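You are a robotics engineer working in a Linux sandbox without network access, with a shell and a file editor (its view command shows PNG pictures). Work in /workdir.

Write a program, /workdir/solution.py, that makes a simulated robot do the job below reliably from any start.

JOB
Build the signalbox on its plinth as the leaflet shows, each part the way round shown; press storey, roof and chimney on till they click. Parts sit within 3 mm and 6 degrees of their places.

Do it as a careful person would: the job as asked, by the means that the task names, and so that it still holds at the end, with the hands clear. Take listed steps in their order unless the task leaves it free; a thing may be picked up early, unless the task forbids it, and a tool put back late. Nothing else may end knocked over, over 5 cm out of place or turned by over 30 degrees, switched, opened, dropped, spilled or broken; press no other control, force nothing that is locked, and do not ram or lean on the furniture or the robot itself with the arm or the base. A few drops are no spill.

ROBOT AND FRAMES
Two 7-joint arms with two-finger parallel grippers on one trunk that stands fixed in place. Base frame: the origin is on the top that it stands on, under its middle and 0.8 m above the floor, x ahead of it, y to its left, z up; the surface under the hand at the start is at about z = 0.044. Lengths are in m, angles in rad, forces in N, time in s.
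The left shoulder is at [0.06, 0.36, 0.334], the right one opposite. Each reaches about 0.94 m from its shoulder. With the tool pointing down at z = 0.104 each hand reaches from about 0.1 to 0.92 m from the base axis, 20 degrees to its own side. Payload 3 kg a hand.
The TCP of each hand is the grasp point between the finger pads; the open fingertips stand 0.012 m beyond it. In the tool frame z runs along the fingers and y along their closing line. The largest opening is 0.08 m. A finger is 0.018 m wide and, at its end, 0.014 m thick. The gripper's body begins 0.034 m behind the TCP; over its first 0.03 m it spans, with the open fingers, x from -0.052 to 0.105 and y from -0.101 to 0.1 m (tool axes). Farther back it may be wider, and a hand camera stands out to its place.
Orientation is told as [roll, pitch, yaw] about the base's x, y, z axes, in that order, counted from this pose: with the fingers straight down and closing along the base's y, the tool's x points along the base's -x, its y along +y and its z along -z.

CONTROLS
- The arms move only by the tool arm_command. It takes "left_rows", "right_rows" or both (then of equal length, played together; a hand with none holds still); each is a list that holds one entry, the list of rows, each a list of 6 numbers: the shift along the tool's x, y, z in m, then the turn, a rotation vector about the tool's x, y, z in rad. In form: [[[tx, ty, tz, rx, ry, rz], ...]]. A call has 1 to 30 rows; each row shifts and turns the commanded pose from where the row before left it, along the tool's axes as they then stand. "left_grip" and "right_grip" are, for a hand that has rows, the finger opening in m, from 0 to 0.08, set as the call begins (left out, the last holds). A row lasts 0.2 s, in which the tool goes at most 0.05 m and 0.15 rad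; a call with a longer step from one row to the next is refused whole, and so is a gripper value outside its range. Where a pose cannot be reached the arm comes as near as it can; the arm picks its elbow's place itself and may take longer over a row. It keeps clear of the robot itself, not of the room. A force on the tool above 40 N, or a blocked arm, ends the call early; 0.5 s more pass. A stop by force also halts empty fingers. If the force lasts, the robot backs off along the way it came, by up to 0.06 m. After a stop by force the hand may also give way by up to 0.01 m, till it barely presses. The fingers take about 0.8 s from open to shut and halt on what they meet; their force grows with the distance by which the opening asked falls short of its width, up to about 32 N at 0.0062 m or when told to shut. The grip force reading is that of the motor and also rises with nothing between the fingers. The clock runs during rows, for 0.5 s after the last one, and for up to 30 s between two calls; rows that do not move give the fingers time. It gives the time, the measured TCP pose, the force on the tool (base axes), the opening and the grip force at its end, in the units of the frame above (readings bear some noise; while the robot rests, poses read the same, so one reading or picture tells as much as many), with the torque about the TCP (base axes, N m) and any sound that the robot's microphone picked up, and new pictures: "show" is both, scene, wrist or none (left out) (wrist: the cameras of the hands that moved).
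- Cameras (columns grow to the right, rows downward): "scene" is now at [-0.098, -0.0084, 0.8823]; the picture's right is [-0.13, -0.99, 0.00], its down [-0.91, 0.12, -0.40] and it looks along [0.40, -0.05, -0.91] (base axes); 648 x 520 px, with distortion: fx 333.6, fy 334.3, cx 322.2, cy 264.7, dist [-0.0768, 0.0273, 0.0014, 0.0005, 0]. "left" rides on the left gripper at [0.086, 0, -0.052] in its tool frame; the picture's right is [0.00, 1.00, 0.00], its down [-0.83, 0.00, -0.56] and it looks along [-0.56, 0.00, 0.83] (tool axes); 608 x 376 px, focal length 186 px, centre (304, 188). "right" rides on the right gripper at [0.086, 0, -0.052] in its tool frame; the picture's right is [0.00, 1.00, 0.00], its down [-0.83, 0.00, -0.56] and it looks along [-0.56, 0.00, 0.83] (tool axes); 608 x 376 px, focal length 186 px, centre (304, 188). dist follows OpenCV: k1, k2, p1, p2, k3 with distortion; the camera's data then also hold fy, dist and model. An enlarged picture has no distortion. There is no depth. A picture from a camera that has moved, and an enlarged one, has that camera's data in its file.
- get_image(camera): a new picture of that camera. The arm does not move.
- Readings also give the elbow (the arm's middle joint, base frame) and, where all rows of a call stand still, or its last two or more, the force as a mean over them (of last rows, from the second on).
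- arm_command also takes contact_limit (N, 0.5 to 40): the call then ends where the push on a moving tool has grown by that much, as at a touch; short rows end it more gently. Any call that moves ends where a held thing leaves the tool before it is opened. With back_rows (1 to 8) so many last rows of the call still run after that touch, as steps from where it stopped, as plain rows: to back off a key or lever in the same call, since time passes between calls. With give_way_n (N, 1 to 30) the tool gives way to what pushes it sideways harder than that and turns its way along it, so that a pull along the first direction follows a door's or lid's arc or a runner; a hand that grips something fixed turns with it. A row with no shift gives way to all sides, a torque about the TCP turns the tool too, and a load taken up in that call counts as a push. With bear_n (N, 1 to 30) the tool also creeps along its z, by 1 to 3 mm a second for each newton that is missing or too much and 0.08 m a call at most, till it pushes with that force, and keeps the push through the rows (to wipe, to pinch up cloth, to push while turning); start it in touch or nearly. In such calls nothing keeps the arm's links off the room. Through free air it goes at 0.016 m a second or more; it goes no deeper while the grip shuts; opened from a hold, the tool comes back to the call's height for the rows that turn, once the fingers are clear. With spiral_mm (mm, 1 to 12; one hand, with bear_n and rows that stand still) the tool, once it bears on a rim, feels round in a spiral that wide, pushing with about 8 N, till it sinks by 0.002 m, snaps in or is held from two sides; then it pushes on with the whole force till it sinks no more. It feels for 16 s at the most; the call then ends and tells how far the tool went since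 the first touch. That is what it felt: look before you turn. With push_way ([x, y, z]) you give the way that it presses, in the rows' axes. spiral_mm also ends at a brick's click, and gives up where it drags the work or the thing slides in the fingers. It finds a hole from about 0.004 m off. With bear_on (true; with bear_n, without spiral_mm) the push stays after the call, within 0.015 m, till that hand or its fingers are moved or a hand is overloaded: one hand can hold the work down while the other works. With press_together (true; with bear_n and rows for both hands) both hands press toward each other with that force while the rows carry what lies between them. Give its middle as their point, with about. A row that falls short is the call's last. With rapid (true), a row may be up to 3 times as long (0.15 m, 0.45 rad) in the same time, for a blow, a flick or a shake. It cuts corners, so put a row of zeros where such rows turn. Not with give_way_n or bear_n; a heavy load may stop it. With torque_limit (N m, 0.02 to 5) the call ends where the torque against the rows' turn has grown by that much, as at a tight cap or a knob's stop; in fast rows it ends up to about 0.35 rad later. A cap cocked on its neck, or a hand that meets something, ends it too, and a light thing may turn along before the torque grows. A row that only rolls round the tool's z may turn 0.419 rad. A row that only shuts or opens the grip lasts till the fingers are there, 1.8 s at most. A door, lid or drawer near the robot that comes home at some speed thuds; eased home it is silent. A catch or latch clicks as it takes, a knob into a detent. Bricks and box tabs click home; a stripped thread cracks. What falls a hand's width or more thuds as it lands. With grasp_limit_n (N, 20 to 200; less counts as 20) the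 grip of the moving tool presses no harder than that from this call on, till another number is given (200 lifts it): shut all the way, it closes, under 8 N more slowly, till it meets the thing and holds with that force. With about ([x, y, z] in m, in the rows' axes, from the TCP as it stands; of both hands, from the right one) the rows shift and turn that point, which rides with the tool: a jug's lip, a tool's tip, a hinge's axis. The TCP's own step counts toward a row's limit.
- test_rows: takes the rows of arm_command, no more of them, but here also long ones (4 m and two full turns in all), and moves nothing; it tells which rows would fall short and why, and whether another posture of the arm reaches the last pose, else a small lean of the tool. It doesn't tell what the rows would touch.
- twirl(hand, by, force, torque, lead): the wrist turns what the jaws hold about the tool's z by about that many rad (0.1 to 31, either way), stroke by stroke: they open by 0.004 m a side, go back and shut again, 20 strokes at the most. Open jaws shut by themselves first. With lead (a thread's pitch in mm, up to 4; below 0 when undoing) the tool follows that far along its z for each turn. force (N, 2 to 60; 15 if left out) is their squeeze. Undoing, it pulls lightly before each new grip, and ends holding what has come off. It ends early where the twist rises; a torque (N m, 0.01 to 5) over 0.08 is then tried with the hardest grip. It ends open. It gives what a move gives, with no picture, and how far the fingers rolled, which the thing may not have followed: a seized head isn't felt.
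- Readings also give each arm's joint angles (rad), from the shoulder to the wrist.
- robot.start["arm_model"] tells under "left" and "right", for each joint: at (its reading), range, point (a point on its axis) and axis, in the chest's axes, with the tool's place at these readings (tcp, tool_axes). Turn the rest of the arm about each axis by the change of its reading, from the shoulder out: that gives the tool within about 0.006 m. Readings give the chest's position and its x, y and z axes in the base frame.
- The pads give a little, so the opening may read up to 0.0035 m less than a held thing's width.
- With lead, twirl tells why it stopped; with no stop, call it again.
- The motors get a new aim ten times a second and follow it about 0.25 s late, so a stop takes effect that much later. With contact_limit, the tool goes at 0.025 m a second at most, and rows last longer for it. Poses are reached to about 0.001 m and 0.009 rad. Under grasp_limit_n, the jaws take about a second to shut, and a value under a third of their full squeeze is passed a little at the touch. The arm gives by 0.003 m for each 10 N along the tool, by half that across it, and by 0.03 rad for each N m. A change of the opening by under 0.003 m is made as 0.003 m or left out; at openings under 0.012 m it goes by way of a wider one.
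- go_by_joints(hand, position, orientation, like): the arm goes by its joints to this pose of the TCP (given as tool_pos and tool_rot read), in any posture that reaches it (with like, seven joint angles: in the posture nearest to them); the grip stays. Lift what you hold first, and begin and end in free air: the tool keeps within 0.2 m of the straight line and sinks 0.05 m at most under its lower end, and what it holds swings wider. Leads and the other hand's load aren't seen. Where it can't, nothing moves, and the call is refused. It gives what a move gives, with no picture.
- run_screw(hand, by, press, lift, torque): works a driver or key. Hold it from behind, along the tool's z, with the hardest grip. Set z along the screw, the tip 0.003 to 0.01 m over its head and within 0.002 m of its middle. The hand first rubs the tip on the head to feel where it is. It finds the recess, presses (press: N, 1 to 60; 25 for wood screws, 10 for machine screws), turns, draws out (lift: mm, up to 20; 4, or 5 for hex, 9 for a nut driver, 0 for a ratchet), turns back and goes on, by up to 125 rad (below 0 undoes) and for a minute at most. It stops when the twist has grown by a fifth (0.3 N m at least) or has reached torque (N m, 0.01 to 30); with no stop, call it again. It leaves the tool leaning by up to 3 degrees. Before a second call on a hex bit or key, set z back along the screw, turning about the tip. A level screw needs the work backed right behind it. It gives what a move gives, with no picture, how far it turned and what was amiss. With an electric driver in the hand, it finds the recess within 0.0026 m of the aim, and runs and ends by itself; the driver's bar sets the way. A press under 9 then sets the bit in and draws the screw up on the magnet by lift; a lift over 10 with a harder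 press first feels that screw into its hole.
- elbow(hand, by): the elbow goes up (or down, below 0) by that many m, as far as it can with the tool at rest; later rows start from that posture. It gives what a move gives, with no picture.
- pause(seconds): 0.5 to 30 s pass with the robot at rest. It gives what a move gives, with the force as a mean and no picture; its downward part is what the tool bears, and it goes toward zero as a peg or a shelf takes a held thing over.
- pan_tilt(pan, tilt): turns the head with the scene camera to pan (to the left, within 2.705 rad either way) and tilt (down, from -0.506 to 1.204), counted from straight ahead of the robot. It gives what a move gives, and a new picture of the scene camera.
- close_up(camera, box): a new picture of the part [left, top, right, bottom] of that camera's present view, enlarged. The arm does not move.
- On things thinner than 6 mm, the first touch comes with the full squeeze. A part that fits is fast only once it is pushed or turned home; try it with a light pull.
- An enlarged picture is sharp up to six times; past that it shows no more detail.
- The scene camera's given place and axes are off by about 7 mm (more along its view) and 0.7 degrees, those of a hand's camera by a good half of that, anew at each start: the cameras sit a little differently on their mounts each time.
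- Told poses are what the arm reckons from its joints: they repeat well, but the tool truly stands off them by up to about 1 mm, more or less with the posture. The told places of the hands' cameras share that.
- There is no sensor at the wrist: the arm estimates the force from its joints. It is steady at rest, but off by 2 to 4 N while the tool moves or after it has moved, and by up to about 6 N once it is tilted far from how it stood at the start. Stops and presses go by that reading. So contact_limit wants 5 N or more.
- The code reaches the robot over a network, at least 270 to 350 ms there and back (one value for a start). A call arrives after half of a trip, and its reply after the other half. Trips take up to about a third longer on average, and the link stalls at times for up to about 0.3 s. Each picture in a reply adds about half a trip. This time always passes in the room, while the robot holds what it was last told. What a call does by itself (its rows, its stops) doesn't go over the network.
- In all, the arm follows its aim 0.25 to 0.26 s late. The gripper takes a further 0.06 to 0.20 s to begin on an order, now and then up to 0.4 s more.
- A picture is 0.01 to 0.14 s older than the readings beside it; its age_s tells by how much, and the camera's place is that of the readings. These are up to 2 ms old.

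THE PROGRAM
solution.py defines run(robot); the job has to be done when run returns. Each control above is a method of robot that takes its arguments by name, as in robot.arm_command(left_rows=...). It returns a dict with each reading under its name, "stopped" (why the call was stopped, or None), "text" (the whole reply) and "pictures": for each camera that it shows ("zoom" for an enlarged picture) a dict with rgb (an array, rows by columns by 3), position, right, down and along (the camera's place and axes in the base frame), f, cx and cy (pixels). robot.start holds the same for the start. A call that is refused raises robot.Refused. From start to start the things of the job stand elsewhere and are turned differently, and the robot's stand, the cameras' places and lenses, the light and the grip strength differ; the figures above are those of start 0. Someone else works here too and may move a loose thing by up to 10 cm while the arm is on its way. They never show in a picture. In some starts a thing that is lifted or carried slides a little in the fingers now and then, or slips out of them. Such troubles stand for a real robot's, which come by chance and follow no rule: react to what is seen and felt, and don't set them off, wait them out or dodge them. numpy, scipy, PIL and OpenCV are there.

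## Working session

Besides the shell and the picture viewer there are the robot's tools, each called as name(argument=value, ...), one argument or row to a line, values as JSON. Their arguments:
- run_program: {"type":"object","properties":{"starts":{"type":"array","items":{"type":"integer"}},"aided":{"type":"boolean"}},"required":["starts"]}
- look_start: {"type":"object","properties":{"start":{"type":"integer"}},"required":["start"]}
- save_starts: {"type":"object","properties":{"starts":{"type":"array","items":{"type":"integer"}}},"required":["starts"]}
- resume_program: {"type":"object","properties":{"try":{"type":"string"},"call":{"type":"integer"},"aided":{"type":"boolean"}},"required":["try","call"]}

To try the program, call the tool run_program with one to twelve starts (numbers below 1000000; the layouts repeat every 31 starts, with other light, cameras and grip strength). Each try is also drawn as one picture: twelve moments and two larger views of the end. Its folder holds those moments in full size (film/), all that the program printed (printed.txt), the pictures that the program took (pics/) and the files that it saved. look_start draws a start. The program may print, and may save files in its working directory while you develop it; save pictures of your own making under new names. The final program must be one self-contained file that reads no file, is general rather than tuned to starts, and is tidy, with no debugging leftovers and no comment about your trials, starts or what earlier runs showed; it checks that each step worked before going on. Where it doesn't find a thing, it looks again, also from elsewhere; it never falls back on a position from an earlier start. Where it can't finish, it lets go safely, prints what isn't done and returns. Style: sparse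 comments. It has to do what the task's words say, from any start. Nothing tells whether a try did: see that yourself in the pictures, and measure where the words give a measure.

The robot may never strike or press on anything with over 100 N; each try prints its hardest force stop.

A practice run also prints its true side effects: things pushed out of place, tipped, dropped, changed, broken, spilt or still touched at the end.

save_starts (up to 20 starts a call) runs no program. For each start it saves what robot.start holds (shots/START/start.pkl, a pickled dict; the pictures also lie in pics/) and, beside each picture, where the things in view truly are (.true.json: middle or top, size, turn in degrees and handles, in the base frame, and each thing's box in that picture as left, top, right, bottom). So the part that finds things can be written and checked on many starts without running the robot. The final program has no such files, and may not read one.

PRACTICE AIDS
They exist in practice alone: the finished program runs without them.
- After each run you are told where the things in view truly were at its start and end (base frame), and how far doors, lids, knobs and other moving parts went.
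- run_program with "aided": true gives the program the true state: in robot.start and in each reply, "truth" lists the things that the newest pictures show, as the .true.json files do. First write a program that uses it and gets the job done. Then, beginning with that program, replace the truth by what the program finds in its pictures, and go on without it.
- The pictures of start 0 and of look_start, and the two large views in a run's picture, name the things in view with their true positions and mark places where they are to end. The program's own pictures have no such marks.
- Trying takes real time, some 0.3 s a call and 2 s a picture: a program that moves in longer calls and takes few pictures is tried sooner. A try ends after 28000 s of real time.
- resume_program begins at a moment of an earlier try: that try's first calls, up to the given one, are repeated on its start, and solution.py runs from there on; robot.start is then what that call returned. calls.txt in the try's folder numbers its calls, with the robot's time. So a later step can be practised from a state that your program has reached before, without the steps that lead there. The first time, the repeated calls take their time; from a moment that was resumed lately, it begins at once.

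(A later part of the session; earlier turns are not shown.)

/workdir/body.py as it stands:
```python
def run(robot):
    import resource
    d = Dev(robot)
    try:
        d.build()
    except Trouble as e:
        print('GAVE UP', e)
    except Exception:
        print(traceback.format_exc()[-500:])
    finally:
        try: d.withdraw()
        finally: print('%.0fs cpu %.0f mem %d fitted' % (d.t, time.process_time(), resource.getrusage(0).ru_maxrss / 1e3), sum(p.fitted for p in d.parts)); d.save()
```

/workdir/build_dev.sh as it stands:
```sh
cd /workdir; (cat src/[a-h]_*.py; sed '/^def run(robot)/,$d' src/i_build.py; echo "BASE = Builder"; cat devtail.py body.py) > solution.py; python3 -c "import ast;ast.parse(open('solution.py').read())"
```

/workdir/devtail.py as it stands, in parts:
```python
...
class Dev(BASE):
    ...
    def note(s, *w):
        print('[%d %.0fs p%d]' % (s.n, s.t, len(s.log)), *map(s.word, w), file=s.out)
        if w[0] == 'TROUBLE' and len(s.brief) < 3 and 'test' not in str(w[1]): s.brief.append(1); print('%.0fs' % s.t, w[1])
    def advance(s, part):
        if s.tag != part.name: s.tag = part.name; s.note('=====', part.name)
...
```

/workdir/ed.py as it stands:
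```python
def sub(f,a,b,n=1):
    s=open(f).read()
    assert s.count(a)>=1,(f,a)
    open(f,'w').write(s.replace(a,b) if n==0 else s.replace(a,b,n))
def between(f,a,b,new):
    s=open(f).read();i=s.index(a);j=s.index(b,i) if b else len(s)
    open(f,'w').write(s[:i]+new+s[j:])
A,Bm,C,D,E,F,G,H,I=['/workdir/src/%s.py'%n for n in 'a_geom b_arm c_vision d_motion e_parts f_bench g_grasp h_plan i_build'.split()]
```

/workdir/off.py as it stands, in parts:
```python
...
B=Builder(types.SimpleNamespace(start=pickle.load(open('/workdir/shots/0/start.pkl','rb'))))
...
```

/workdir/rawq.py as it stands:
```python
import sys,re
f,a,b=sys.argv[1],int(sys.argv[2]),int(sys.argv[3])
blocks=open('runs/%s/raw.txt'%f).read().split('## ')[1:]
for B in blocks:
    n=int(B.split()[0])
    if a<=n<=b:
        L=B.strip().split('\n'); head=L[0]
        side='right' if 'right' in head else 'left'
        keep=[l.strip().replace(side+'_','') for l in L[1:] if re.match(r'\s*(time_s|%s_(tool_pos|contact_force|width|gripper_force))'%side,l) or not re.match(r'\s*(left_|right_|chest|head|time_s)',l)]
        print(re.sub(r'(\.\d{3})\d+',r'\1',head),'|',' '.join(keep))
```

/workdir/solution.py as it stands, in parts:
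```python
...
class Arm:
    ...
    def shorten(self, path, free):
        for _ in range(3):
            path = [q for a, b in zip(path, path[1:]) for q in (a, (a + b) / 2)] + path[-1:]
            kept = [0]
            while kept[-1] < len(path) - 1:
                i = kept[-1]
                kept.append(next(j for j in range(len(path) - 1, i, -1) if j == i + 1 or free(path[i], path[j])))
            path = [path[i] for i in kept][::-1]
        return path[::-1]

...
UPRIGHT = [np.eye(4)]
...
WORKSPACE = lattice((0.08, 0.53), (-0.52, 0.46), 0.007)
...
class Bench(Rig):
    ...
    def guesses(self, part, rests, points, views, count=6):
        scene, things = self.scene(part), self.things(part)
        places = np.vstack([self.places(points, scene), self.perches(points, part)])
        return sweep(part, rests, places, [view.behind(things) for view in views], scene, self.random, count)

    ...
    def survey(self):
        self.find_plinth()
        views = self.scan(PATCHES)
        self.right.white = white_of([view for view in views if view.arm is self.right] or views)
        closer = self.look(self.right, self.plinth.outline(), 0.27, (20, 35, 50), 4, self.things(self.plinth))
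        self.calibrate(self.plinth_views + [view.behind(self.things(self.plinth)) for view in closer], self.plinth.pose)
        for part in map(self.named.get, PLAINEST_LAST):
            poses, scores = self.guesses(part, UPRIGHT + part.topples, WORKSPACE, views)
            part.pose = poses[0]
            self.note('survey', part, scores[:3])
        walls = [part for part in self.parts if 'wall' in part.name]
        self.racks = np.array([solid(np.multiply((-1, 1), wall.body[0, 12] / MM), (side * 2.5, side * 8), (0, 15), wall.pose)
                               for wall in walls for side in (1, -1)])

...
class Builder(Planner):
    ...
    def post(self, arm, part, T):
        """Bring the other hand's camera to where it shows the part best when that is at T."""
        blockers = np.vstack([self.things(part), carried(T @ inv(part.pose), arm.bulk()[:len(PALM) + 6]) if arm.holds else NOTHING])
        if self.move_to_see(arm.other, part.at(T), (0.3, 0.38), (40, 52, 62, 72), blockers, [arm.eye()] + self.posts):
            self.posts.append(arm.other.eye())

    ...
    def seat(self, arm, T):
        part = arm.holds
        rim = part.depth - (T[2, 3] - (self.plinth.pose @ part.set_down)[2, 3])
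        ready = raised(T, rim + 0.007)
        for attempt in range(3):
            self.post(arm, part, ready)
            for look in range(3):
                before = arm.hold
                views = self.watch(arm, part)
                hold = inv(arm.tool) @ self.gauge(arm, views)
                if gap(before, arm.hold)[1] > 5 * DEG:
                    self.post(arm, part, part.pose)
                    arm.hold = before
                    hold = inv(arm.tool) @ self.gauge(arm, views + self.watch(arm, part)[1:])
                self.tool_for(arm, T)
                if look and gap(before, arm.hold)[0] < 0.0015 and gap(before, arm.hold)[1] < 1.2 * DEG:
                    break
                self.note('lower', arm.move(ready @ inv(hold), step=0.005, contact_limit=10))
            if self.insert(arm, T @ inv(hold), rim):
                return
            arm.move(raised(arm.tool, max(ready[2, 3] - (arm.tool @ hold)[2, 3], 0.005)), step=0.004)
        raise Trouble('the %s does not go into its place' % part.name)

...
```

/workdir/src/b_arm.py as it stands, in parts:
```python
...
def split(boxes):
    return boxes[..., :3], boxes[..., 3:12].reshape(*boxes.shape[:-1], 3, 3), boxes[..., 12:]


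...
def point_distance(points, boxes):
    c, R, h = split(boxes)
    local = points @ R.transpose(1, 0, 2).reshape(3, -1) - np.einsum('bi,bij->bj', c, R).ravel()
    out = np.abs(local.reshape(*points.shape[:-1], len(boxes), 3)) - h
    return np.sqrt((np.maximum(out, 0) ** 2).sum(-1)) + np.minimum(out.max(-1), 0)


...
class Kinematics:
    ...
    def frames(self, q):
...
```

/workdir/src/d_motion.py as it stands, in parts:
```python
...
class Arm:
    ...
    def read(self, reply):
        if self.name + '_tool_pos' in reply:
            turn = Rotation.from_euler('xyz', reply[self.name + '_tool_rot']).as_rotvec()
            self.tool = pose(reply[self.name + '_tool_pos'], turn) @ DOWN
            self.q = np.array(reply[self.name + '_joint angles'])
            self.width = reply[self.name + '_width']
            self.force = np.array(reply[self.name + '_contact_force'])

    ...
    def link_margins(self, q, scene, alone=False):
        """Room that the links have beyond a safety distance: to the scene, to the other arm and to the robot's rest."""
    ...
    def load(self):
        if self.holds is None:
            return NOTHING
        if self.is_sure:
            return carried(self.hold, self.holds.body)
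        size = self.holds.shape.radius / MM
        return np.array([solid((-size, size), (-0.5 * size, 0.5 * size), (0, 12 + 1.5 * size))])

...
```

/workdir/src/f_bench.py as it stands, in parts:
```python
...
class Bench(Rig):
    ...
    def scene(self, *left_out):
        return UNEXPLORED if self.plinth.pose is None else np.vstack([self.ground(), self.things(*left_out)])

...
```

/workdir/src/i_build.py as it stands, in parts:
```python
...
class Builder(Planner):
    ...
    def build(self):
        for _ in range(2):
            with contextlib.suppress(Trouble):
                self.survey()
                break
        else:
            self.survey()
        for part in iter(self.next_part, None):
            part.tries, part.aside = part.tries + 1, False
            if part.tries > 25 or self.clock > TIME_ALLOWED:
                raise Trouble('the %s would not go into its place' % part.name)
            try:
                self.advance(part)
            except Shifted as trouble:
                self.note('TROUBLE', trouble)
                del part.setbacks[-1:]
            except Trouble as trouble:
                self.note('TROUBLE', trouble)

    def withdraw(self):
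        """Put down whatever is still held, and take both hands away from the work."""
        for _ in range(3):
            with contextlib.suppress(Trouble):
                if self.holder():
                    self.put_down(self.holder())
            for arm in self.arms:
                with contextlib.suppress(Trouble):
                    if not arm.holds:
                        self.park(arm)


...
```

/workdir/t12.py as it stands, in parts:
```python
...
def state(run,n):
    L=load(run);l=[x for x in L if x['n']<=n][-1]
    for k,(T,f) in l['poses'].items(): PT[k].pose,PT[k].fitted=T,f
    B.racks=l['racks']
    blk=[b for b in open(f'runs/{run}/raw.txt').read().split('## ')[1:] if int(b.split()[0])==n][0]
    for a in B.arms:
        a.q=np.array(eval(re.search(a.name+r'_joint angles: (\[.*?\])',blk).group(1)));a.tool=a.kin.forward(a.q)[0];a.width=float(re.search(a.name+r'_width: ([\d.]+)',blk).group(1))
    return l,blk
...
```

```bash
cd /workdir; cat > tidy2.py <<'E'
from ed import *
between(I,"            except Shifted as trouble:\n","    def withdraw",'''            except Trouble as trouble:
                self.note('TROUBLE', trouble)
                print('Trying again, since %s.' % trouble)
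                if isinstance(trouble, Shifted):
                    del part.setbacks[-1:]

''')
sub('/workdir/devtail.py',"""        if w[0] == 'TROUBLE' and len(s.brief) < 3 and 'test' not in str(w[1]): s.brief.append(1); print('%.0fs' % s.t, w[1])\n""","")
E
python3 tidy2.py
cat > build_final.py <<'E'
import glob,re,ast,collections
s=''.join(open(f).read() for f in sorted(glob.glob('/workdir/src/[a-i]_*.py')))
s=re.sub(r'\n    def note\(self, \*words\):\n        pass\n','',s)
s=re.sub(r'(?m)^ *self\.note\(.*\n','',s)
assert 'note' not in s
t=ast.parse(s)
open('/workdir/final.py','w').write(s)
print(len(s.split('\n')),'lines; longest',max(map(len,s.split('\n'))))
loads=collections.Counter();stores=collections.Counter()
for n in ast.walk(t):
    if isinstance(n,ast.Name): (loads if isinstance(n.ctx,ast.Load) else stores)[n.id]+=1
    if isinstance(n,ast.Attribute): (loads if isinstance(n.ctx,ast.Load) else stores)[n.attr]+=1
    if isinstance(n,(ast.FunctionDef,ast.ClassDef)): stores[n.name]+=1
print('never read:',[k for k in stores if not loads[k]])
for f in ast.walk(t):
    if isinstance(f,ast.FunctionDef):
        L={n.id for n in ast.walk(f) if isinstance(n,ast.Name) and isinstance(n.ctx,ast.Load)}
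        S={n.id for n in ast.walk(f) if isinstance(n,ast.Name) and isinstance(n.ctx,ast.Store)}|{a.arg for a in f.args.args}
        if S-L-{'_','self'}: print(f.name,S-L-{'_','self'})
E
python3 build_final.py
time python3 t4.py "[2,7,13]" > o_new.txt; mv src src_new; cp -r src_v8 src; python3 t4.py "[2,7,13]" > o_old.txt; rm -r src; mv src_new src; diff <(sed 's/\[[0-9]*s\]//g' o_new.txt) <(sed 's/\[[0-9]*s\]//g' o_old.txt) && echo same; cat o_new.txt
```

```text
2529 lines; longest 120
never read: ['_']
survey {'scores'}
seat {'attempt'}
push {'row'}
same
2 long  L0.9>se [3s]|short L0.1>se [4s]|windo L0.98>se [3s]|door  R0.98>se [5s]|floor R0.36>se [2s]|heate R0.4F>se(2.3m) [13s]|lever L0.71>se [3s]|store L0.99>se [4s]|roof L0.7>se [2s]|chimn L0.35>se(0.9m) [4s]|stair L0.14>m+@0.30>seF [8s]
7 long  L0.9>se [3s]|short L0.1>se [5s]|windo L0.98>se [3s]|door  R0.98>se [5s]|floor L0.18F>se [2s]|heate L0.58>se [8s]|lever L0.18>se [3s]|store R0.97>se [2s]|roof R0.66>se [5s]|chimn L0.31>se(1.0m) [14s]|stair R0.14>st R0.27>se [12s]
13 long  L0.9>se [3s]|short L0.1>se [4s]|windo L0.98>se [3s]|door  R0.98>se [4s]|floor R0.52>se [2s]|heate L0.58>se [7s]|lever L0.47>se [2s]|store R0.87>se [1s]|roof R0.7>se [3s]|chimn L0.11>st R0.33>seF [21s]|stair R0.27>se [2s]
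real	2m52.276s
user	2m46.034s
sys	0m5.149s
```

```bash
cd /workdir; python3 - <<'E'
from ed import *
sub(F,"""            poses, scores = self.guesses(part, UPRIGHT + part.topples, WORKSPACE, views)
            part.pose = poses[0]
            self.note('survey', part, scores[:3])
""","""            part.pose = self.guesses(part, UPRIGHT + part.topples, WORKSPACE, views)[0][0]
            self.note('survey', part)
""")
sub(I,"""        for attempt in range(3):
            self.post(arm, part, ready)""","""        for _ in range(3):
            self.post(arm, part, ready)""")
E
python3 build_final.py; sh build_dev.sh
```

```text
2528 lines; longest 120
never read: ['_']
push {'row'}
```

run_program(
  starts=[310,312,314,315,316,317],
)

```text
start 310: the program ran to its end; ended at 1167 s after 606 calls; force stops 0; side effects: none; picture: runs/035_start310/film.png
truly, at the start (base frame, m): long blind wall middle [0.497, 0.26, 0.044], turned -90.0 degrees; short blind wall middle [0.407, 0.26, 0.044], turned -90.0 degrees; door wall middle [0.362, 0.26, 0.044], turned -90.0 degrees; window wall middle [0.452, 0.26, 0.044], turned -90.0 degrees; plank floor middle [0.194, 0.246, 0.02], turned 1.0 degrees; lever frame middle [0.17, 0.054, 0.02], turned 85.0 degrees; black model heater middle [0.257, -0.31, 0.036], turned -90.0 degrees; green staircase middle [0.332, 0.018, 0.046], turned 151.0 degrees; glazed storey middle [0.27, 0.138, 0.042], turned 91.0 degrees; slate roof middle [0.242, -0.054, 0.031], turned -105.0 degrees; brick chimney middle [0.243, -0.459, 0.022], turned -154.0 degrees; digger stick middle [0.629, -0.412, 0.229], turned to -0.0 degrees (shut 0.0, open 28.0); leaflet middle [0.44, -0.257, 0.147], turned -90.0 degrees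; servo push rod middle [0.612, -0.422, 0.214], turned to 0.0 degrees (shut 0.0, open 80.0); bucket rocker middle [0.603, -0.405, 0.184], turned to -0.0 degrees (shut 0.0, open 80.0); bucket link middle [0.595, -0.403, 0.173], turned to 0.0 degrees (shut 0.0, open 80.0)
truly, at the end (base frame, m): long blind wall middle [0.456, 0.08, 0.054], turned -90.0 degrees; short blind wall middle [0.43, 0.028, 0.054], turned 180.0 degrees; door wall middle [0.43, 0.132, 0.054], turned -180.0 degrees; window wall middle [0.404, 0.08, 0.054], turned -90.0 degrees; plank floor middle [0.43, 0.081, 0.088], turned -90.0 degrees; lever frame middle [0.421, 0.075, 0.108], turned 90.0 degrees; black model heater middle [0.441, 0.116, 0.11], turned -75.0 degrees; green staircase middle [0.425, 0.007, 0.056], turned -90.0 degrees; glazed storey middle [0.43, 0.081, 0.116], turned -90.0 degrees; slate roof middle [0.43, 0.081, 0.156], turned -90.0 degrees; brick chimney middle [0.43, 0.111, 0.185], turned 180.0 degrees
truly, parts that move: digger stick turns from 0 (shut) to 28 (open) degrees: -0 at the start, -0 to -0 on the way, -0 at the end; servo push rod turns from 0 (shut) to 80 (open) degrees: 0 at the start, 0 to 0 on the way, 0 at the end; bucket rocker turns from 0 (shut) to 80 (open) degrees: -0 at the start, -0 to -0 on the way, -0 at the end; bucket link turns from 0 (shut) to 80 (open) degrees: 0 at the start, 0 to 0 on the way, 0 at the end; yellow wagon fourth wheelset turns from 0 (shut) to 360 (open) degrees: -0 at the start, -0 to -0 on the way, -0 at the end; yellow wagon third wheelset turns from 0 (shut) to 360 (open) degrees: -0 at the start, -0 to -0 on the way, -0 at the end; red wagon fourth wheelset turns from 0 (shut) to 360 (open) degrees: 0 at the start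, 0 to 0 on the way, 0 at the end; digger coupler turns from 0 (shut) to 22 (open) degrees: -0 at the start, -0 to -0 on the way, -0 at the end
1167s cpu 121 mem 798 fitted 11

start 312: the program ran to its end; ended at 1143 s after 593 calls; force stops 0; side effects: none; picture: runs/035_start312/film.png
truly, at the start (base frame, m): long blind wall middle [0.497, 0.26, 0.044], turned -90.0 degrees; short blind wall middle [0.407, 0.26, 0.044], turned -90.0 degrees; door wall middle [0.362, 0.26, 0.044], turned -90.0 degrees; window wall middle [0.452, 0.26, 0.044], turned -90.0 degrees; plank floor middle [0.173, 0.205, 0.013], turned 78.0 degrees; lever frame middle [0.158, -0.042, 0.02], turned 126.0 degrees; black model heater middle [0.253, -0.455, 0.036], turned 141.0 degrees; green staircase middle [0.161, -0.225, 0.032], turned -67.0 degrees; glazed storey middle [0.295, 0.103, 0.042], turned -17.0 degrees; slate roof middle [0.269, -0.048, 0.031], turned -90.0 degrees; brick chimney middle [0.273, -0.273, 0.022], turned -175.0 degrees; stick push rod middle [0.655, -0.417, 0.261], turned to 0.0 degrees (shut 0.0, open 80.0); digger stick middle [0.628, -0.412, 0.229], turned to -0.0 degrees (shut 0.0, open 28.0); servo horn middle [0.626, -0.425, 0.238], turned to -0.0 degrees (shut 0.0, open 80.0); servo push rod middle [0.612, -0.422, 0.214], turned to 0.0 degrees (shut 0.0, open 80.0); bucket rocker middle [0.603, -0.405, 0.184], turned to -0.0 degrees (shut 0.0, open 80.0)
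truly, at the end (base frame, m): long blind wall middle [0.456, 0.079, 0.054], turned -90.0 degrees; short blind wall middle [0.43, 0.028, 0.054], turned 180.0 degrees; door wall middle [0.43, 0.132, 0.054], turned 180.0 degrees; window wall middle [0.404, 0.079, 0.054], turned -90.0 degrees; plank floor middle [0.429, 0.08, 0.088], turned -90.0 degrees; lever frame middle [0.421, 0.074, 0.108], turned 91.0 degrees; black model heater middle [0.44, 0.116, 0.11], turned -177.0 degrees; green staircase middle [0.425, 0.006, 0.056], turned -90.0 degrees; glazed storey middle [0.429, 0.08, 0.116], turned -90.0 degrees; slate roof middle [0.429, 0.08, 0.157], turned -90.0 degrees; brick chimney middle [0.429, 0.11, 0.185], turned 1.0 degrees
truly, parts that move: stick push rod turns from 0 (shut) to 80 (open) degrees: 0 at the start, 0 to 0 on the way, 0 at the end; digger stick turns from 0 (shut) to 28 (open) degrees: -0 at the start, -0 to -0 on the way, -0 at the end; servo horn turns from 0 (shut) to 80 (open) degrees: -0 at the start, -0 to -0 on the way, -0 at the end; servo push rod turns from 0 (shut) to 80 (open) degrees: 0 at the start, 0 to 0 on the way, 0 at the end; bucket rocker turns from 0 (shut) to 80 (open) degrees: -0 at the start, -0 to -0 on the way, -0 at the end; yellow wagon fourth wheelset turns from 0 (shut) to 360 (open) degrees: -0 at the start, -0 to -0 on the way, -0 at the end; yellow wagon third wheelset turns from 0 (shut) to 360 (open) degrees: -0 at the start, -0 to -0 on the way, -0 at the end; bucket link turns from 0 (shut) to 80 (open) degrees: 0 at the start, 0 to 0 on the way, 0 at the end
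1143s cpu 120 mem 783 fitted 11

start 314: the program ran to its end; ended at 1181 s after 607 calls; force stops 0; side effects: none; picture: runs/035_start314/film.png
truly, at the start (base frame, m): long blind wall middle [0.497, 0.26, 0.044], turned -90.0 degrees; short blind wall middle [0.407, 0.26, 0.044], turned -90.0 degrees; door wall middle [0.362, 0.26, 0.044], turned -90.0 degrees; window wall middle [0.452, 0.26, 0.044], turned -90.0 degrees; plank floor middle [0.271, 0.308, 0.023], turned 179.0 degrees; lever frame middle [0.162, -0.251, 0.02], turned -155.0 degrees; black model heater middle [0.257, -0.31, 0.036], turned -90.0 degrees; green staircase middle [0.183, -0.161, 0.032], turned 25.0 degrees; glazed storey middle [0.176, 0.169, 0.037], turned 112.0 degrees; slate roof middle [0.217, -0.029, 0.031], turned 110.0 degrees; brick chimney middle [0.278, -0.403, 0.022], turned 35.0 degrees; model goods shed middle [0.755, -0.15, 0.085], turned -90.0 degrees; model yard hut middle [0.691, -0.086, 0.075], turned -90.0 degrees; pipe with the small wire loop middle [0.613, -0.105, 0.071], turned -90.0 degrees; tied bundle of pipes middle [0.577, -0.116, 0.072], turned -90.0 degrees; stick push rod middle [0.655, -0.417, 0.261], turned to 0.0 degrees (shut 0.0, open 80.0)
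truly, at the end (base frame, m): long blind wall middle [0.456, 0.08, 0.054], turned -90.0 degrees; short blind wall middle [0.43, 0.029, 0.054], turned 180.0 degrees; door wall middle [0.43, 0.133, 0.054], turned -180.0 degrees; window wall middle [0.404, 0.08, 0.054], turned -90.0 degrees; plank floor middle [0.43, 0.081, 0.088], turned -90.0 degrees; lever frame middle [0.422, 0.075, 0.108], turned -90.0 degrees; black model heater middle [0.441, 0.117, 0.11], turned -83.0 degrees; green staircase middle [0.425, 0.007, 0.056], turned -90.0 degrees; glazed storey middle [0.43, 0.081, 0.116], turned -90.0 degrees; slate roof middle [0.43, 0.081, 0.156], turned -90.0 degrees; brick chimney middle [0.43, 0.111, 0.185], turned -180.0 degrees
truly, parts that move: stick push rod turns from 0 (shut) to 80 (open) degrees: 0 at the start, 0 to 0 on the way, 0 at the end; yellow wagon fourth wheelset turns from 0 (shut) to 360 (open) degrees: -0 at the start, -0 to -0 on the way, -0 at the end; bucket link turns from 0 (shut) to 80 (open) degrees: 0 at the start, 0 to 0 on the way, 0 at the end; servo push rod turns from 0 (shut) to 80 (open) degrees: 0 at the start, 0 to 0 on the way, 0 at the end; bucket rocker turns from 0 (shut) to 80 (open) degrees: -0 at the start, -0 to -0 on the way, -0 at the end; digger stick turns from 0 (shut) to 28 (open) degrees: -0 at the start, -0 to -0 on the way, -0 at the end; yellow wagon third wheelset turns from 0 (shut) to 360 (open) degrees: -0 at the start, -0 to -0 on the way, -0 at the end; lifting hook turns from 0 (shut) to 70 (open) degrees: -0 at the start, -0 to -0 on the way, -0 at the end
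1181s cpu 146 mem 811 fitted 11

start 315: the program ran to its end; ended at 1340 s after 661 calls; force stops 0; side effects: none; picture: runs/035_start315/film.png
truly, at the start (base frame, m): long blind wall middle [0.497, 0.26, 0.044], turned -90.0 degrees; short blind wall middle [0.407, 0.26, 0.044], turned -90.0 degrees; door wall middle [0.362, 0.26, 0.044], turned -90.0 degrees; window wall middle [0.452, 0.26, 0.044], turned -90.0 degrees; plank floor middle [0.372, 0.359, 0.018], turned 82.0 degrees; lever frame middle [0.211, -0.278, 0.034], turned 135.0 degrees; black model heater middle [0.257, -0.31, 0.036], turned -90.0 degrees; green staircase middle [0.293, -0.175, 0.046], turned 125.0 degrees; glazed storey middle [0.161, 0.17, 0.036], turned -174.0 degrees; slate roof middle [0.164, -0.067, 0.021], turned 83.0 degrees; brick chimney middle [0.261, -0.429, 0.022], turned 146.0 degrees; tied bundle of pipes middle [0.577, -0.116, 0.072], turned -90.0 degrees; pipe with the small wire loop middle [0.613, -0.105, 0.071], turned -90.0 degrees; model yard hut middle [0.691, -0.086, 0.075], turned -90.0 degrees; model goods shed middle [0.755, -0.15, 0.085], turned -90.0 degrees; yellow wagon middle [0.594, -0.122, 0.04], turned -90.0 degrees
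truly, at the end (base frame, m): long blind wall middle [0.456, 0.08, 0.054], turned -90.0 degrees; short blind wall middle [0.429, 0.029, 0.054], turned -180.0 degrees; door wall middle [0.43, 0.133, 0.054], turned -180.0 degrees; window wall middle [0.404, 0.08, 0.054], turned -90.0 degrees; plank floor middle [0.429, 0.081, 0.088], turned -90.0 degrees; lever frame middle [0.42, 0.075, 0.108], turned -90.0 degrees; black model heater middle [0.44, 0.117, 0.11], turned -71.0 degrees; green staircase middle [0.425, 0.007, 0.056], turned -90.0 degrees; glazed storey middle [0.429, 0.081, 0.116], turned -90.0 degrees; slate roof middle [0.429, 0.081, 0.156], turned -90.0 degrees; brick chimney middle [0.429, 0.111, 0.185], turned 180.0 degrees
truly, parts that move: yellow wagon fourth wheelset turns from 0 (shut) to 360 (open) degrees: -0 at the start, -0 to -0 on the way, -0 at the end; bucket link turns from 0 (shut) to 80 (open) degrees: 0 at the start, 0 to 0 on the way, 0 at the end; servo push rod turns from 0 (shut) to 80 (open) degrees: 0 at the start, 0 to 0 on the way, 0 at the end; servo horn turns from 0 (shut) to 80 (open) degrees: -0 at the start, -0 to -0 on the way, -0 at the end; bucket rocker turns from 0 (shut) to 80 (open) degrees: -0 at the start, -0 to -0 on the way, -0 at the end; yellow wagon third wheelset turns from 0 (shut) to 360 (open) degrees: -0 at the start, -0 to -0 on the way, -0 at the end; stick push rod turns from 0 (shut) to 80 (open) degrees: 0 at the start, 0 to 0 on the way, 0 at the end; digger stick turns from 0 (shut) to 28 (open) degrees: -0 at the start, -0 to -0 on the way, -0 at the end
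1340s cpu 154 mem 810 fitted 11

start 316: the program ran to its end; ended at 1475 s after 773 calls; force stops 0; side effects: none; picture: runs/035_start316/film.png
truly, at the start (base frame, m): long blind wall middle [0.497, 0.31, 0.044], turned -90.0 degrees; short blind wall middle [0.407, 0.31, 0.044], turned -90.0 degrees; door wall middle [0.362, 0.31, 0.044], turned -90.0 degrees; window wall middle [0.452, 0.31, 0.044], turned -90.0 degrees; plank floor middle [0.279, 0.35, 0.023], turned -23.0 degrees; lever frame middle [0.169, -0.12, 0.02], turned -174.0 degrees; black model heater middle [0.257, -0.26, 0.036], turned -90.0 degrees; green staircase middle [0.222, -0.384, 0.046], turned -168.0 degrees; glazed storey middle [0.176, 0.232, 0.037], turned -163.0 degrees; slate roof middle [0.263, 0.02, 0.031], turned -113.0 degrees; brick chimney middle [0.305, -0.267, 0.022], turned 66.0 degrees; tied bundle of pipes middle [0.577, -0.066, 0.072], turned -90.0 degrees; pipe with the small wire loop middle [0.613, -0.055, 0.071], turned -90.0 degrees; yellow wagon middle [0.594, -0.072, 0.04], turned -90.0 degrees; model yard hut middle [0.691, -0.036, 0.075], turned -90.0 degrees; leaflet middle [0.44, -0.207, 0.147], turned -90.0 degrees
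truly, at the end (base frame, m): long blind wall middle [0.456, 0.129, 0.054], turned 90.0 degrees; short blind wall middle [0.43, 0.078, 0.054], turned -180.0 degrees; door wall middle [0.43, 0.182, 0.054], turned 180.0 degrees; window wall middle [0.404, 0.129, 0.054], turned -90.0 degrees; plank floor middle [0.43, 0.13, 0.088], turned -90.0 degrees; lever frame middle [0.422, 0.124, 0.108], turned -90.0 degrees; black model heater middle [0.442, 0.166, 0.11], turned -91.0 degrees; green staircase middle [0.425, 0.056, 0.056], turned -90.0 degrees; glazed storey middle [0.43, 0.13, 0.116], turned -90.0 degrees; slate roof middle [0.43, 0.13, 0.157], turned -90.0 degrees; brick chimney middle [0.431, 0.16, 0.185], turned 0.0 degrees
truly, parts that move: yellow wagon fourth wheelset turns from 0 (shut) to 360 (open) degrees: -0 at the start, -0 to -0 on the way, -0 at the end; yellow wagon third wheelset turns from 0 (shut) to 360 (open) degrees: -0 at the start, -0 to -0 on the way, -0 at the end; bucket link turns from 0 (shut) to 80 (open) degrees: 0 at the start, 0 to 0 on the way, 0 at the end; bucket rocker turns from 0 (shut) to 80 (open) degrees: -0 at the start, -0 to -0 on the way, -0 at the end; servo push rod turns from 0 (shut) to 80 (open) degrees: 0 at the start, 0 to 0 on the way, 0 at the end; digger stick turns from 0 (shut) to 28 (open) degrees: -0 at the start, -0 to -0 on the way, -0 at the end; servo horn turns from 0 (shut) to 80 (open) degrees: -0 at the start, -0 to -0 on the way, -0 at the end; stick push rod turns from 0 (shut) to 80 (open) degrees: 0 at the start, 0 to 0 on the way, 0 at the end
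Trying again, since stopped (right hand): the arm was blocked; the commanded pose is now the measured one.
Trying again, since the stairs slipped out of the fingers.
1474s cpu 197 mem 857 fitted 11

start 317: the program ran to its end; ended at 1445 s after 764 calls; force stops 0; side effects: none; picture: runs/035_start317/film.png
truly, at the start (base frame, m): long blind wall middle [0.497, 0.26, 0.044], turned -90.0 degrees; short blind wall middle [0.407, 0.26, 0.044], turned -90.0 degrees; door wall middle [0.362, 0.26, 0.044], turned -90.0 degrees; window wall middle [0.452, 0.26, 0.044], turned -90.0 degrees; plank floor middle [0.234, 0.328, 0.023], turned -117.0 degrees; lever frame middle [0.174, -0.213, 0.02], turned -56.0 degrees; black model heater middle [0.257, -0.31, 0.036], turned -90.0 degrees; green staircase middle [0.167, 0.159, 0.032], turned 149.0 degrees; glazed storey middle [0.316, 0.148, 0.042], turned 107.0 degrees; slate roof middle [0.189, -0.049, 0.028], turned 6.0 degrees; brick chimney middle [0.307, -0.26, 0.022], turned -168.0 degrees; stick push rod middle [0.655, -0.417, 0.261], turned to 0.0 degrees (shut 0.0, open 80.0); tied bundle of pipes middle [0.577, -0.116, 0.072], turned -90.0 degrees; digger stick middle [0.629, -0.412, 0.229], turned to -0.0 degrees (shut 0.0, open 28.0); pipe with the small wire loop middle [0.613, -0.105, 0.071], turned -90.0 degrees; stick servo horn middle [0.661, -0.42, 0.237], turned to -0.0 degrees (shut 0.0, open 80.0)
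truly, at the end (base frame, m): long blind wall middle [0.456, 0.08, 0.054], turned -90.0 degrees; short blind wall middle [0.43, 0.028, 0.054], turned 180.0 degrees; door wall middle [0.43, 0.133, 0.054], turned 180.0 degrees; window wall middle [0.404, 0.08, 0.054], turned -90.0 degrees; plank floor middle [0.43, 0.081, 0.088], turned -90.0 degrees; lever frame middle [0.421, 0.075, 0.108], turned -90.0 degrees; black model heater middle [0.441, 0.117, 0.11], turned -89.0 degrees; green staircase middle [0.425, 0.007, 0.056], turned -90.0 degrees; glazed storey middle [0.43, 0.081, 0.116], turned -90.0 degrees; slate roof middle [0.43, 0.081, 0.157], turned -90.0 degrees; brick chimney middle [0.43, 0.111, 0.185], turned 0.0 degrees
truly, parts that move: stick push rod turns from 0 (shut) to 80 (open) degrees: 0 at the start, 0 to 0 on the way, 0 at the end; digger stick turns from 0 (shut) to 28 (open) degrees: -0 at the start, -0 to -0 on the way, -0 at the end; stick servo horn turns from 0 (shut) to 80 (open) degrees: -0 at the start, -0 to -0 on the way, -0 at the end; yellow wagon fourth wheelset turns from 0 (shut) to 360 (open) degrees: -0 at the start, -0 to -0 on the way, -0 at the end; bucket link turns from 0 (shut) to 80 (open) degrees: 0 at the start, 0 to 0 on the way, 0 at the end; servo push rod turns from 0 (shut) to 80 (open) degrees: 0 at the start, 0 to 0 on the way, 0 at the end; bucket rocker turns from 0 (shut) to 80 (open) degrees: -0 at the start, -0 to -0 on the way, -0 at the end; yellow wagon third wheelset turns from 0 (shut) to 360 (open) degrees: -0 at the start, -0 to -0 on the way, -0 at the end
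Trying again, since the floor shifted in the fingers.
Trying again, since the floor slipped out of the fingers.
1445s cpu 131 mem 795 fitted 11
```

```bash
cd /workdir; grep -H leant runs/035_*/raw.txt | head; grep -n -B5 -A6 "was blocked" runs/035_start316/notes.txt | cut -c1-200 | head -40
```

```text
runs/035_start310/raw.txt:the right forearm leant on something, up to 16 N
runs/035_start316/raw.txt:the right forearm leant on something, up to 16 N
runs/035_start316/raw.txt:the right forearm leant on something, up to 10 N
241-[579 1125s p138] found stairs [ 222.1 -384.    14. ] [  -0.1    0.1 -167.5] [0.87 0.8 ]
242-[579 1125s p138] grasp right 0.1 way 0 merit 0.89 onward 0.21 meeting [ 0.  19.6 32.9] [-0. 60. 90.]
243-[590 1148s p139] before grasp 0.89 325 [-0.13  0.41 -0.08  0.02  0.07 -0.08]
244-[592 1153s p139] gripped 21.6 22.0 [-1.1  1.8  1. ]
245-[594 1155s p139] deliver meeting 0.09 [ 121.8 -178.5   65.2] [-15.5   0.  -89.9]
246:[607 1176s p139] stop stopped (right hand): the arm was blocked ['the right forearm leant on something, up to 16 N']
247:[607 1176s p139] TROUBLE stopped (right hand): the arm was blocked; the commanded pose is now the measured one
248-[608 1176s p140] gauge 0.9 215 [ 0.83  0.01  0.36  0.05  0.4  -0.03] [0.71 0.21 0.19 0.22]
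249-[608 1176s p140] deliver meeting 0.06 [ 121.7 -178.2   65.3] [-15.7   0.4 -90.1]
250-[609 1178s p140] stop None ['the right forearm leant on something, up to 10 N']
251-[617 1190s p142] gauge 0.74 789 [-0.24 -0.92 -1.    0.56 -0.09  0.01] [0.63 0.57 0.57 0.47]
252-[619 1198s p142] gripped 21.9 22.0 [-1.1 -5.1 -2.5]
253-[623 1203s p143] gauge 0.85 477 [-1.57 -0.31  0.75 -0.03 -0.21  0.25] [0.77 0.57 0.63 0.41]
```

```bash
cd /workdir; python3 rawq.py 035_start316 604 610 | cut -c1-250; grep -B2 -A2 leant runs/035_start310/notes.txt | cut -c1-160; cat > t40.py <<'E'
from t12 import *
import sys
for run,n in eval(sys.argv[1]):
    l,blk=state(run,n);a=B.right if len(sys.argv)<3 else B.left
    print(run,n,blk.split('\n')[0][:60],a.q,a.link_margins(a.q,B.scene()))
    balls=a.kin.balls(a.q)[0];S=B.scene(*B.parts);s=a.kin.ball_size;D=point_distance(balls,S)-s[:,None]
    own=np.linalg.norm(balls[:,None]-balls[:4],axis=2)-s[:,None]-s[:4]
    for i in range(9,19):
        j=D[i].argmin();print('  ',i,np.round(balls[i],3),s[i],'scene',j,round(D[i].min(),3),np.round(S[j,:3],2),'own',own[i].argmin(),round(own[i].min(),3))
E
python3 t40.py "[('035_start316',607)]"
```

```text
604 go_by_joints {'hand': 'right', 'position': [0.368, -0.058, 0.364]}  | time_s: 1171.2 tool_pos: [0.3686, -0.0583, 0.3643] contact_force: [-2.6, 2.6, -1.1] width: 0.0216 gripper_force: 32.7
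605 go_by_joints {'hand': 'right', 'position': [0.252, -0.018, 0.354]}  | time_s: 1172.7 tool_pos: [0.2521, -0.0189, 0.3541] contact_force: [-1.7, 2.9, -0.3] width: 0.0216 gripper_force: 33.1
606 go_by_joints {'hand': 'right', 'position': [0.286, -0.014, 0.247]}  | time_s: 1174.4 tool_pos: [0.2863, -0.0152, 0.2476] contact_force: [-3.0, 3.5, 0.3] width: 0.0216 gripper_force: 32.2
607 go_by_joints {'hand': 'right', 'position': [0.249, -0.018, 0.115]}  | time_s: 1176.2 tool_pos: [0.2533, -0.017, 0.1255] contact_force: [-1.6, 2.2, -0.3] width: 0.0216 gripper_force: 32.9 the right forearm leant on something, up to 16 N stops so f
609 go_by_joints {'hand': 'right', 'position': [0.249, -0.018, 0.115]}  | time_s: 1178.5 tool_pos: [0.2503, -0.0185, 0.1157] contact_force: [-2.2, 3.3, -0.4] width: 0.0216 gripper_force: 32.9 the right forearm leant on something, up to 10 N stops so 
610 arm_command {'left_rows': 1, 'left_grip': 0.032}  | time_s: 1179.7 tool_pos: [0.2829, 0.3599, 0.7639] contact_force: [0.5, -4.3, -1.3] width: 0.0324 gripper_force: 0.3 left joints allow a turn about the tool's z of: [5.236, -3.665] stops so far: 
[462 907s p113] grasp right 0.2 way 0 merit 0.88 onward 0.41 seat [ 8.6  0.  24.4] [ 0. 75.  0.]
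[468 922s p114] before grasp 0.94 132 [ 0.79 -0.32  0.09 -0.14  0.03 -0.2 ]
[469 925s p114] stop None ['the right forearm leant on something, up to 16 N']
[470 927s p114] gripped 15.4 15.0 [ 1.1 -1.   0.5]
[472 929s p114] deliver seat 0.13 [-30.    0.  140.6] [  0.   0. -90.]
035_start316 607 607 go_by_joints {'hand': 'right', 'position': [0.2499999999 [-0.923  1.304  1.223  2.698  2.328  0.234 -0.904] [[0.016 0.27  0.062]]
   9 [ 0.359 -0.395  0.309] 0.06 scene 5 0.024 [ 0.49 -0.21  0.2 ] own 3 0.11
   10 [ 0.322 -0.324  0.313] 0.05 scene 5 0.071 [ 0.49 -0.21  0.2 ] own 0 0.093
   11 [ 0.29  -0.254  0.309] 0.045 scene 5 0.106 [ 0.49 -0.21  0.2 ] own 0 0.08
   12 [ 0.278 -0.191  0.283] 0.058 scene 5 0.103 [ 0.49 -0.21  0.2 ] own 0 0.092
   13 [ 0.321 -0.204  0.23 ] 0.055 scene 5 0.062 [ 0.49 -0.21  0.2 ] own 0 0.139
   14 [ 0.253 -0.201  0.172] 0.05 scene 2 0.101 [ 0.43 -0.21  0.14] own 0 0.128
   15 [ 0.253 -0.259  0.187] 0.05 scene 25 0.081 [ 0.03 -0.36  0.08] own 0 0.094
   16 [ 0.287 -0.212  0.203] 0.055 scene 2 0.081 [ 0.43 -0.21  0.14] own 0 0.121
   17 [ 0.253 -0.148  0.159] 0.06 scene 2 0.084 [ 0.43 -0.21  0.14] own 0 0.156
   18 [ 0.253 -0.085  0.143] 0.055 scene 1 0.074 [ 0.37 -0.02 -0.03] own 0 0.212
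```

```bash
cd /workdir; cat > t41.py <<'E'
from off import *
import re,glob
rows=[]
for f in sorted(glob.glob('runs/0[23]*/raw.txt')):
    run=f.split('/')[1]
    for blk in open(f).read().split('## ')[1:]:
        head=blk.split('\n')[0]
        for h in ('left','right'):
            m=re.search(h+r'_joint angles: (\[.*?\])',blk)
            if not m or h not in head: continue
            q=eval(m.group(1));l=re.search(r'the %s (\w+) leant on something, up to (\d+)'%h,blk)
            rows.append((run,int(head.split()[0]),h,np.array(q),int(l.group(2)) if l else 0,head.split()[1]))
pickle.dump(rows,open('qs.pkl','wb'))
print(len(rows))
for r in rows:
    if r[2]=='right' and r[4]: print(r)
print()
sel=[r for r in rows if r[3][3]>2.6 and abs(r[3][4])>1.7 and not r[4]]
print(len(sel),sum(r[2]=='right' for r in sel))
seen=[]
for r in sel:
    if all(np.abs(r[3]-s).max()>0.25 for s in seen): seen.append(r[3]);print(r[0],r[1],r[2],np.round(r[3],2))
E
python3 t41.py | cut -c1-170 | head -70
```

```text
23971
('023_start110', 426, 'right', array([-0.115,  0.229,  0.22 ,  2.878,  2.335, -0.012, -2.658]), 7, 'arm_command')
('023_start110', 427, 'right', array([-0.103,  0.232,  0.206,  2.876,  2.337, -0.009, -2.669]), 5, 'arm_command')
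('030_start234', 460, 'right', array([-0.155,  0.225,  0.276,  2.876,  2.316, -0.024, -2.634]), 9, 'arm_command')
('033_start264', 566, 'right', array([-0.675,  0.382,  0.784,  2.786,  1.974, -0.227, -2.18 ]), 9, 'arm_command')
('035_start310', 469, 'right', array([-0.442,  0.407,  0.335,  2.719,  2.306, -0.321,  0.25 ]), 16, 'arm_command')
('035_start316', 607, 'right', array([-0.923,  1.304,  1.223,  2.698,  2.328,  0.234, -0.904]), 16, 'go_by_joints')
('035_start316', 609, 'right', array([-0.909,  1.29 ,  1.194,  2.7  ,  2.327,  0.258, -0.913]), 10, 'go_by_joints')

1148 634
020_start36 129 left [ 0.68 -0.15  0.14  2.79 -1.72  0.53 -0.74]
020_start36 274 right [-0.09 -0.83  1.62  2.66  2.01 -0.   -0.8 ]
020_start36 303 right [-1.18  0.51  2.34  2.65  2.82 -0.55 -1.05]
020_start36 304 right [-1.08  0.5   1.82  2.74  2.65 -0.48 -1.25]
020_start36 305 right [-1.06  0.46  1.55  2.77  2.66 -0.44 -1.45]
020_start36 307 right [-1.02  0.14  0.76  2.73  2.28 -0.48 -1.42]
020_start36 436 right [-0.78  0.02  0.02  2.65 -1.9   1.01 -0.3 ]
020_start36 437 right [-0.17  0.03 -0.8   2.87 -2.13  0.   -0.52]
020_start36 438 right [ 0.14  0.27 -0.73  2.79 -2.35 -0.26 -0.76]
020_start36 440 right [-0.21  0.32 -0.42  2.81 -2.19 -0.16 -0.97]
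020_start36 444 right [ 0.23  0.17 -1.02  2.7  -2.47 -0.2  -0.68]
020_start38 252 left [-0.4   0.05  0.67  2.86  2.06  0.18  0.84]
020_start38 253 left [-0.58  0.13  0.82  2.86  2.38 -0.02  1.3 ]
020_start38 255 left [-0.73  0.21  0.92  2.83  2.72 -0.2   1.59]
020_start38 300 left [-1.51  0.43  2.65  2.75  2.69 -0.57 -0.72]
020_start38 303 left [-1.08  0.32  1.56  2.83  2.6  -0.33 -1.1 ]
020_start38 315 left [-0.33  0.22  0.71  2.72  2.8  -0.54 -2.91]
020_start38 326 left [ 1.64  0.1  -1.4   2.7  -2.79 -0.55 -0.26]
020_start38 327 left [ 0.89  0.39 -0.72  2.7  -2.71 -0.43 -0.7 ]
020_start38 334 left [ 1.57  0.14 -1.25  2.66 -2.09 -0.2  -0.92]
020_start39 139 right [ 0.79 -0.44 -0.47  2.79 -2.15 -0.33  1.51]
020_start39 301 right [ 0.98  0.31 -2.13  2.69 -2.78 -0.56 -1.43]
020_start39 302 right [ 0.49  0.24 -1.14  2.84 -2.64 -0.32 -1.17]
020_start39 304 right [-0.02  0.3  -0.72  2.86 -2.38 -0.18 -1.52]
020_start39 418 right [-0.35  0.25 -0.39  2.68  1.85  0.64 -0.96]
020_start39 419 right [-1.04 -0.12  0.51  2.84  2.66 -0.34 -3.4 ]
020_start39 420 right [-0.65  0.24  0.58  2.76  2.38 -0.19 -2.35]
020_start39 422 right [-0.21  0.29  0.18  2.76  2.34 -0.06 -2.28]
020_start39 426 right [-1.    0.17  0.34  2.71  2.26  0.12 -2.6 ]
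020_start39 453 right [ 1.59  0.11 -0.76  2.81 -2.83 -0.26 -0.5 ]
020_start39 454 right [ 1.18  0.18 -0.39  2.88 -2.51 -0.12 -0.87]
020_start39 456 right [ 0.71  0.33  0.04  2.83 -2.54  0.01 -0.88]
020_start39 460 right [ 1.4   0.16 -0.66  2.83 -2.63 -0.22 -0.78]
020_start39 461 right [ 1.26  0.2  -0.46  2.78 -1.98 -0.1  -1.32]
020_start39 517 left [-0.38  0.13  1.26  2.76  1.92  0.58 -2.96]
020_start39 523 right [ 1.87 -0.98 -1.02  2.77  2.81 -0.4   1.19]
020_start39 524 right [ 2.05 -1.01 -1.41  2.66  2.6  -0.37  1.09]
020_start39 530 left [-0.4  -0.23  1.26  2.85  1.88  0.89 -2.76]
020_start39 535 right [ 2.45 -0.61 -1.44  2.78  2.69  0.15  1.38]
020_start39 538 right [ 2.06  0.35 -0.96  2.66 -1.78  0.58 -0.25]
020_start39 567 right [ 2.09  0.44 -0.57  2.66  1.79 -0.42 -0.25]
020_start39 719 right [ 1.93 -0.46 -0.34  2.97  2.24 -0.48 -0.82]
020_start41 104 left [ 1.65 -0.17 -0.82  2.77 -1.76  0.67 -0.75]
020_start41 114 left [ 1.65  0.15 -0.78  2.68 -1.92  0.53 -0.41]
020_start41 225 left [-0.7   0.19  1.05  2.86  2.3  -0.26  1.59]
020_start41 230 left [-0.4  -0.11  0.67  2.92  2.23  0.05  1.78]
020_start41 260 left [-0.06 -0.13  0.45  2.84  1.93 -0.08 -1.25]
020_start41 261 left [-0.96  0.28  1.01  2.84  2.51 -0.23 -1.32]
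020_start41 265 left [-0.7  -0.22  1.09  2.89  1.99  0.09 -0.43]
020_start41 272 left [-0.1  -0.22  0.62  2.79  2.8  -0.55 -0.19]
020_start41 273 left [-0.27  0.21  0.48  2.82  2.67 -0.26  0.26]
020_start41 285 left [-0.11 -0.23  0.61  2.77  2.82 -0.55 -3.36]
020_start41 340 left [-0.69  0.28  0.76  2.84  2.48 -0.16  1.87]
020_start41 350 left [-0.84 -0.05  1.11  2.9   2.11  0.13 -1.48]
020_start41 420 left [-0.21  0.15  0.45  2.81  2.74 -0.31 -3.04]
020_start45 195 right [ 1.89  0.11 -1.23  2.62 -2.8  -0.5   0.47]
020_start45 215 right [ 1.16 -0.73 -0.08  2.92  1.99 -0.08 -2.  ]
020_start45 216 right [ 0.72 -0.33  0.24  2.72  2.49  0.21 -2.5 ]
020_start45 240 left [ 1.45  0.26 -0.95  2.85 -2.58 -0.22  1.57]
020_start45 244 left [ 2.04  0.28 -1.62  2.72 -2.75 -0.52  1.68]Traceback (most recent call last):
  File "/workdir/t41.py", line 22, in <module>
    if all(np.abs(r[3]-s).max()>0.25 for s in seen): seen.append(r[3]);print(r[0],r[1],r[2],np.round(r[3],2))
                                                                       ~~~~~^^^^^^^^^^^^^^^^^^^^^^^^^^^^^^^^^
BrokenPipeError: [Errno 32] Broken pipe
```

```bash
cd /workdir; cat > t42.py <<'E'
from off import *
k=B.right.kin
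Q={'264a':([-0.969,0.4,1.044,2.756,2.142,-0.342,-2.398],0),'264b':([-0.84,0.396,0.93,2.768,2.063,-0.293,-2.297],0),'264c':([-0.67,0.384,0.78,2.782,1.97,-0.227,-2.176],0),
'110':([-0.115,0.229,0.22,2.878,2.335,-0.012,-2.658],0),'310':([-0.442,0.407,0.335,2.719,2.306,-0.321,0.25],0),'316':([-0.923,1.304,1.223,2.698,2.328,0.234,-0.904],.05),'316b':([-0.909,1.29,1.194,2.7,2.327,0.258,-0.913],.05)}
for n,(q,dy) in Q.items():
    b=k.balls(np.array(q))[0]*1e3;G=k.frames(np.array(q))[0]
    print(n,*[np.round(b[i]-(0,dy*1e3,0)).astype(int) for i in (5,6,8,10,12,13,15)],'a6',np.round(G[5,:3,:3]@k.axes[5],2))
E
python3 t42.py; grep -h -A12 "^## 46[89] " runs/035_start310/raw.txt | grep -E "^##|right_(tool_pos|joint)"; grep -A22 "^## 467 " runs/035_start310/raw.txt | grep -E "^##|right_(tool_pos|joint)";grep -A22 "^## 469 " runs/035_start310/raw.txt | grep -E "^##|right_(tool_pos|joint)"
```

```text
264a [ 208 -401  628] [ 212 -504  591] [ 308 -419  526] [ 297 -351  398] [ 294 -288  270] [ 354 -325  267] [ 308 -402  306] a6 [ 0.85 -0.53 -0.04]
264b [ 218 -388  624] [ 224 -493  590] [ 315 -407  519] [ 294 -346  388] [ 283 -289  257] [ 346 -320  255] [ 308 -401  294] a6 [ 0.9  -0.44 -0.04]
264c [ 228 -369  620] [ 235 -475  591] [ 320 -390  512] [ 291 -339  378] [ 271 -292  245] [ 337 -315  242] [ 309 -400  281] a6 [ 0.94 -0.33 -0.03]
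110 [ 206 -305  626] [ 217 -414  621] [ 297 -346  523] [ 270 -314  384] [ 252 -288  244] [ 307 -331  244] [ 251 -402  282] a6 [ 0.79 -0.62 -0.01]
310 [ 257 -366  601] [ 242 -474  586] [ 337 -418  493] [ 318 -370  357] [ 306 -330  220] [ 351 -383  216] [ 294 -436  276] a6 [ 0.65 -0.76 -0.06]
316 [ 317 -590  440] [ 304 -634  341] [ 372 -508  336] [ 322 -374  313] [ 278 -241  283] [ 321 -254  230] [ 253 -309  187] a6 [ 0.63 -0.19 -0.76]
316b [ 320 -585  442] [ 305 -633  343] [ 372 -506  334] [ 321 -373  308] [ 275 -241  275] [ 318 -256  222] [ 249 -311  180] a6 [ 0.62 -0.21 -0.76]
## 469 arm_command {'right_rows': 7, 'contact_limit': 9} 
right_tool_pos: [0.2471, -0.4572, 0.031]
## 467 go_by_joints {'hand': 'right', 'position': [0.2507739870490381, -0.4543587634522903, 0.05539643620491108]} 
right_tool_pos: [0.2508, -0.4544, 0.0554]
right_joint angles: [-0.572, 0.34, 0.452, 2.712, 2.421, -0.394, 0.112]
## 469 arm_command {'right_rows': 7, 'contact_limit': 9} 
## 469 arm_command {'right_rows': 7, 'contact_limit': 9} 
right_tool_pos: [0.2471, -0.4572, 0.031]
right_joint angles: [-0.442, 0.407, 0.335, 2.719, 2.306, -0.321, 0.25]
```

```bash
cd /workdir; cat > t43.py <<'E'
from off import *
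import json
out=[]
def drawon(rgb,c,k,q):
    im=cv2.resize(rgb[...,::-1],None,fx=2,fy=2,interpolation=cv2.INTER_CUBIC)
    R=np.c_[c['right'],c['down'],c['along']];p=np.array(c['position'])
    for kk,qq in zip(k,q):
        b=kk.balls(np.array(qq))[0]
        for i in range(7,17):
            l=(b[i]-p)@R
            uv=cv2.projectPoints(l[None],np.zeros(3),np.zeros(3),np.array([[c['f'],0,c['cx']],[0,c.get('fy',c['f']),c['cy']],[0,0,1.]]),np.array(c.get('dist',[0]*5),float))[0].ravel()
            cv2.circle(im,tuple(int(2*x) for x in uv),int(2*c['f']*kk.ball_size[i]/l[2]),(0,0,255) if i in(11,12) else (0,255,0),1)
    return im
s=pickle.load(open('shots/0/start.pkl','rb'));c=s['pictures']['scene']
im=drawon(c['rgb'],c,[B.left.kin,B.right.kin],[s['left_joint angles'],s['right_joint angles']])
cv2.imwrite('v/a.png',im[:700,:1100])
E
python3 t43.py
```

```text
(no output)
```

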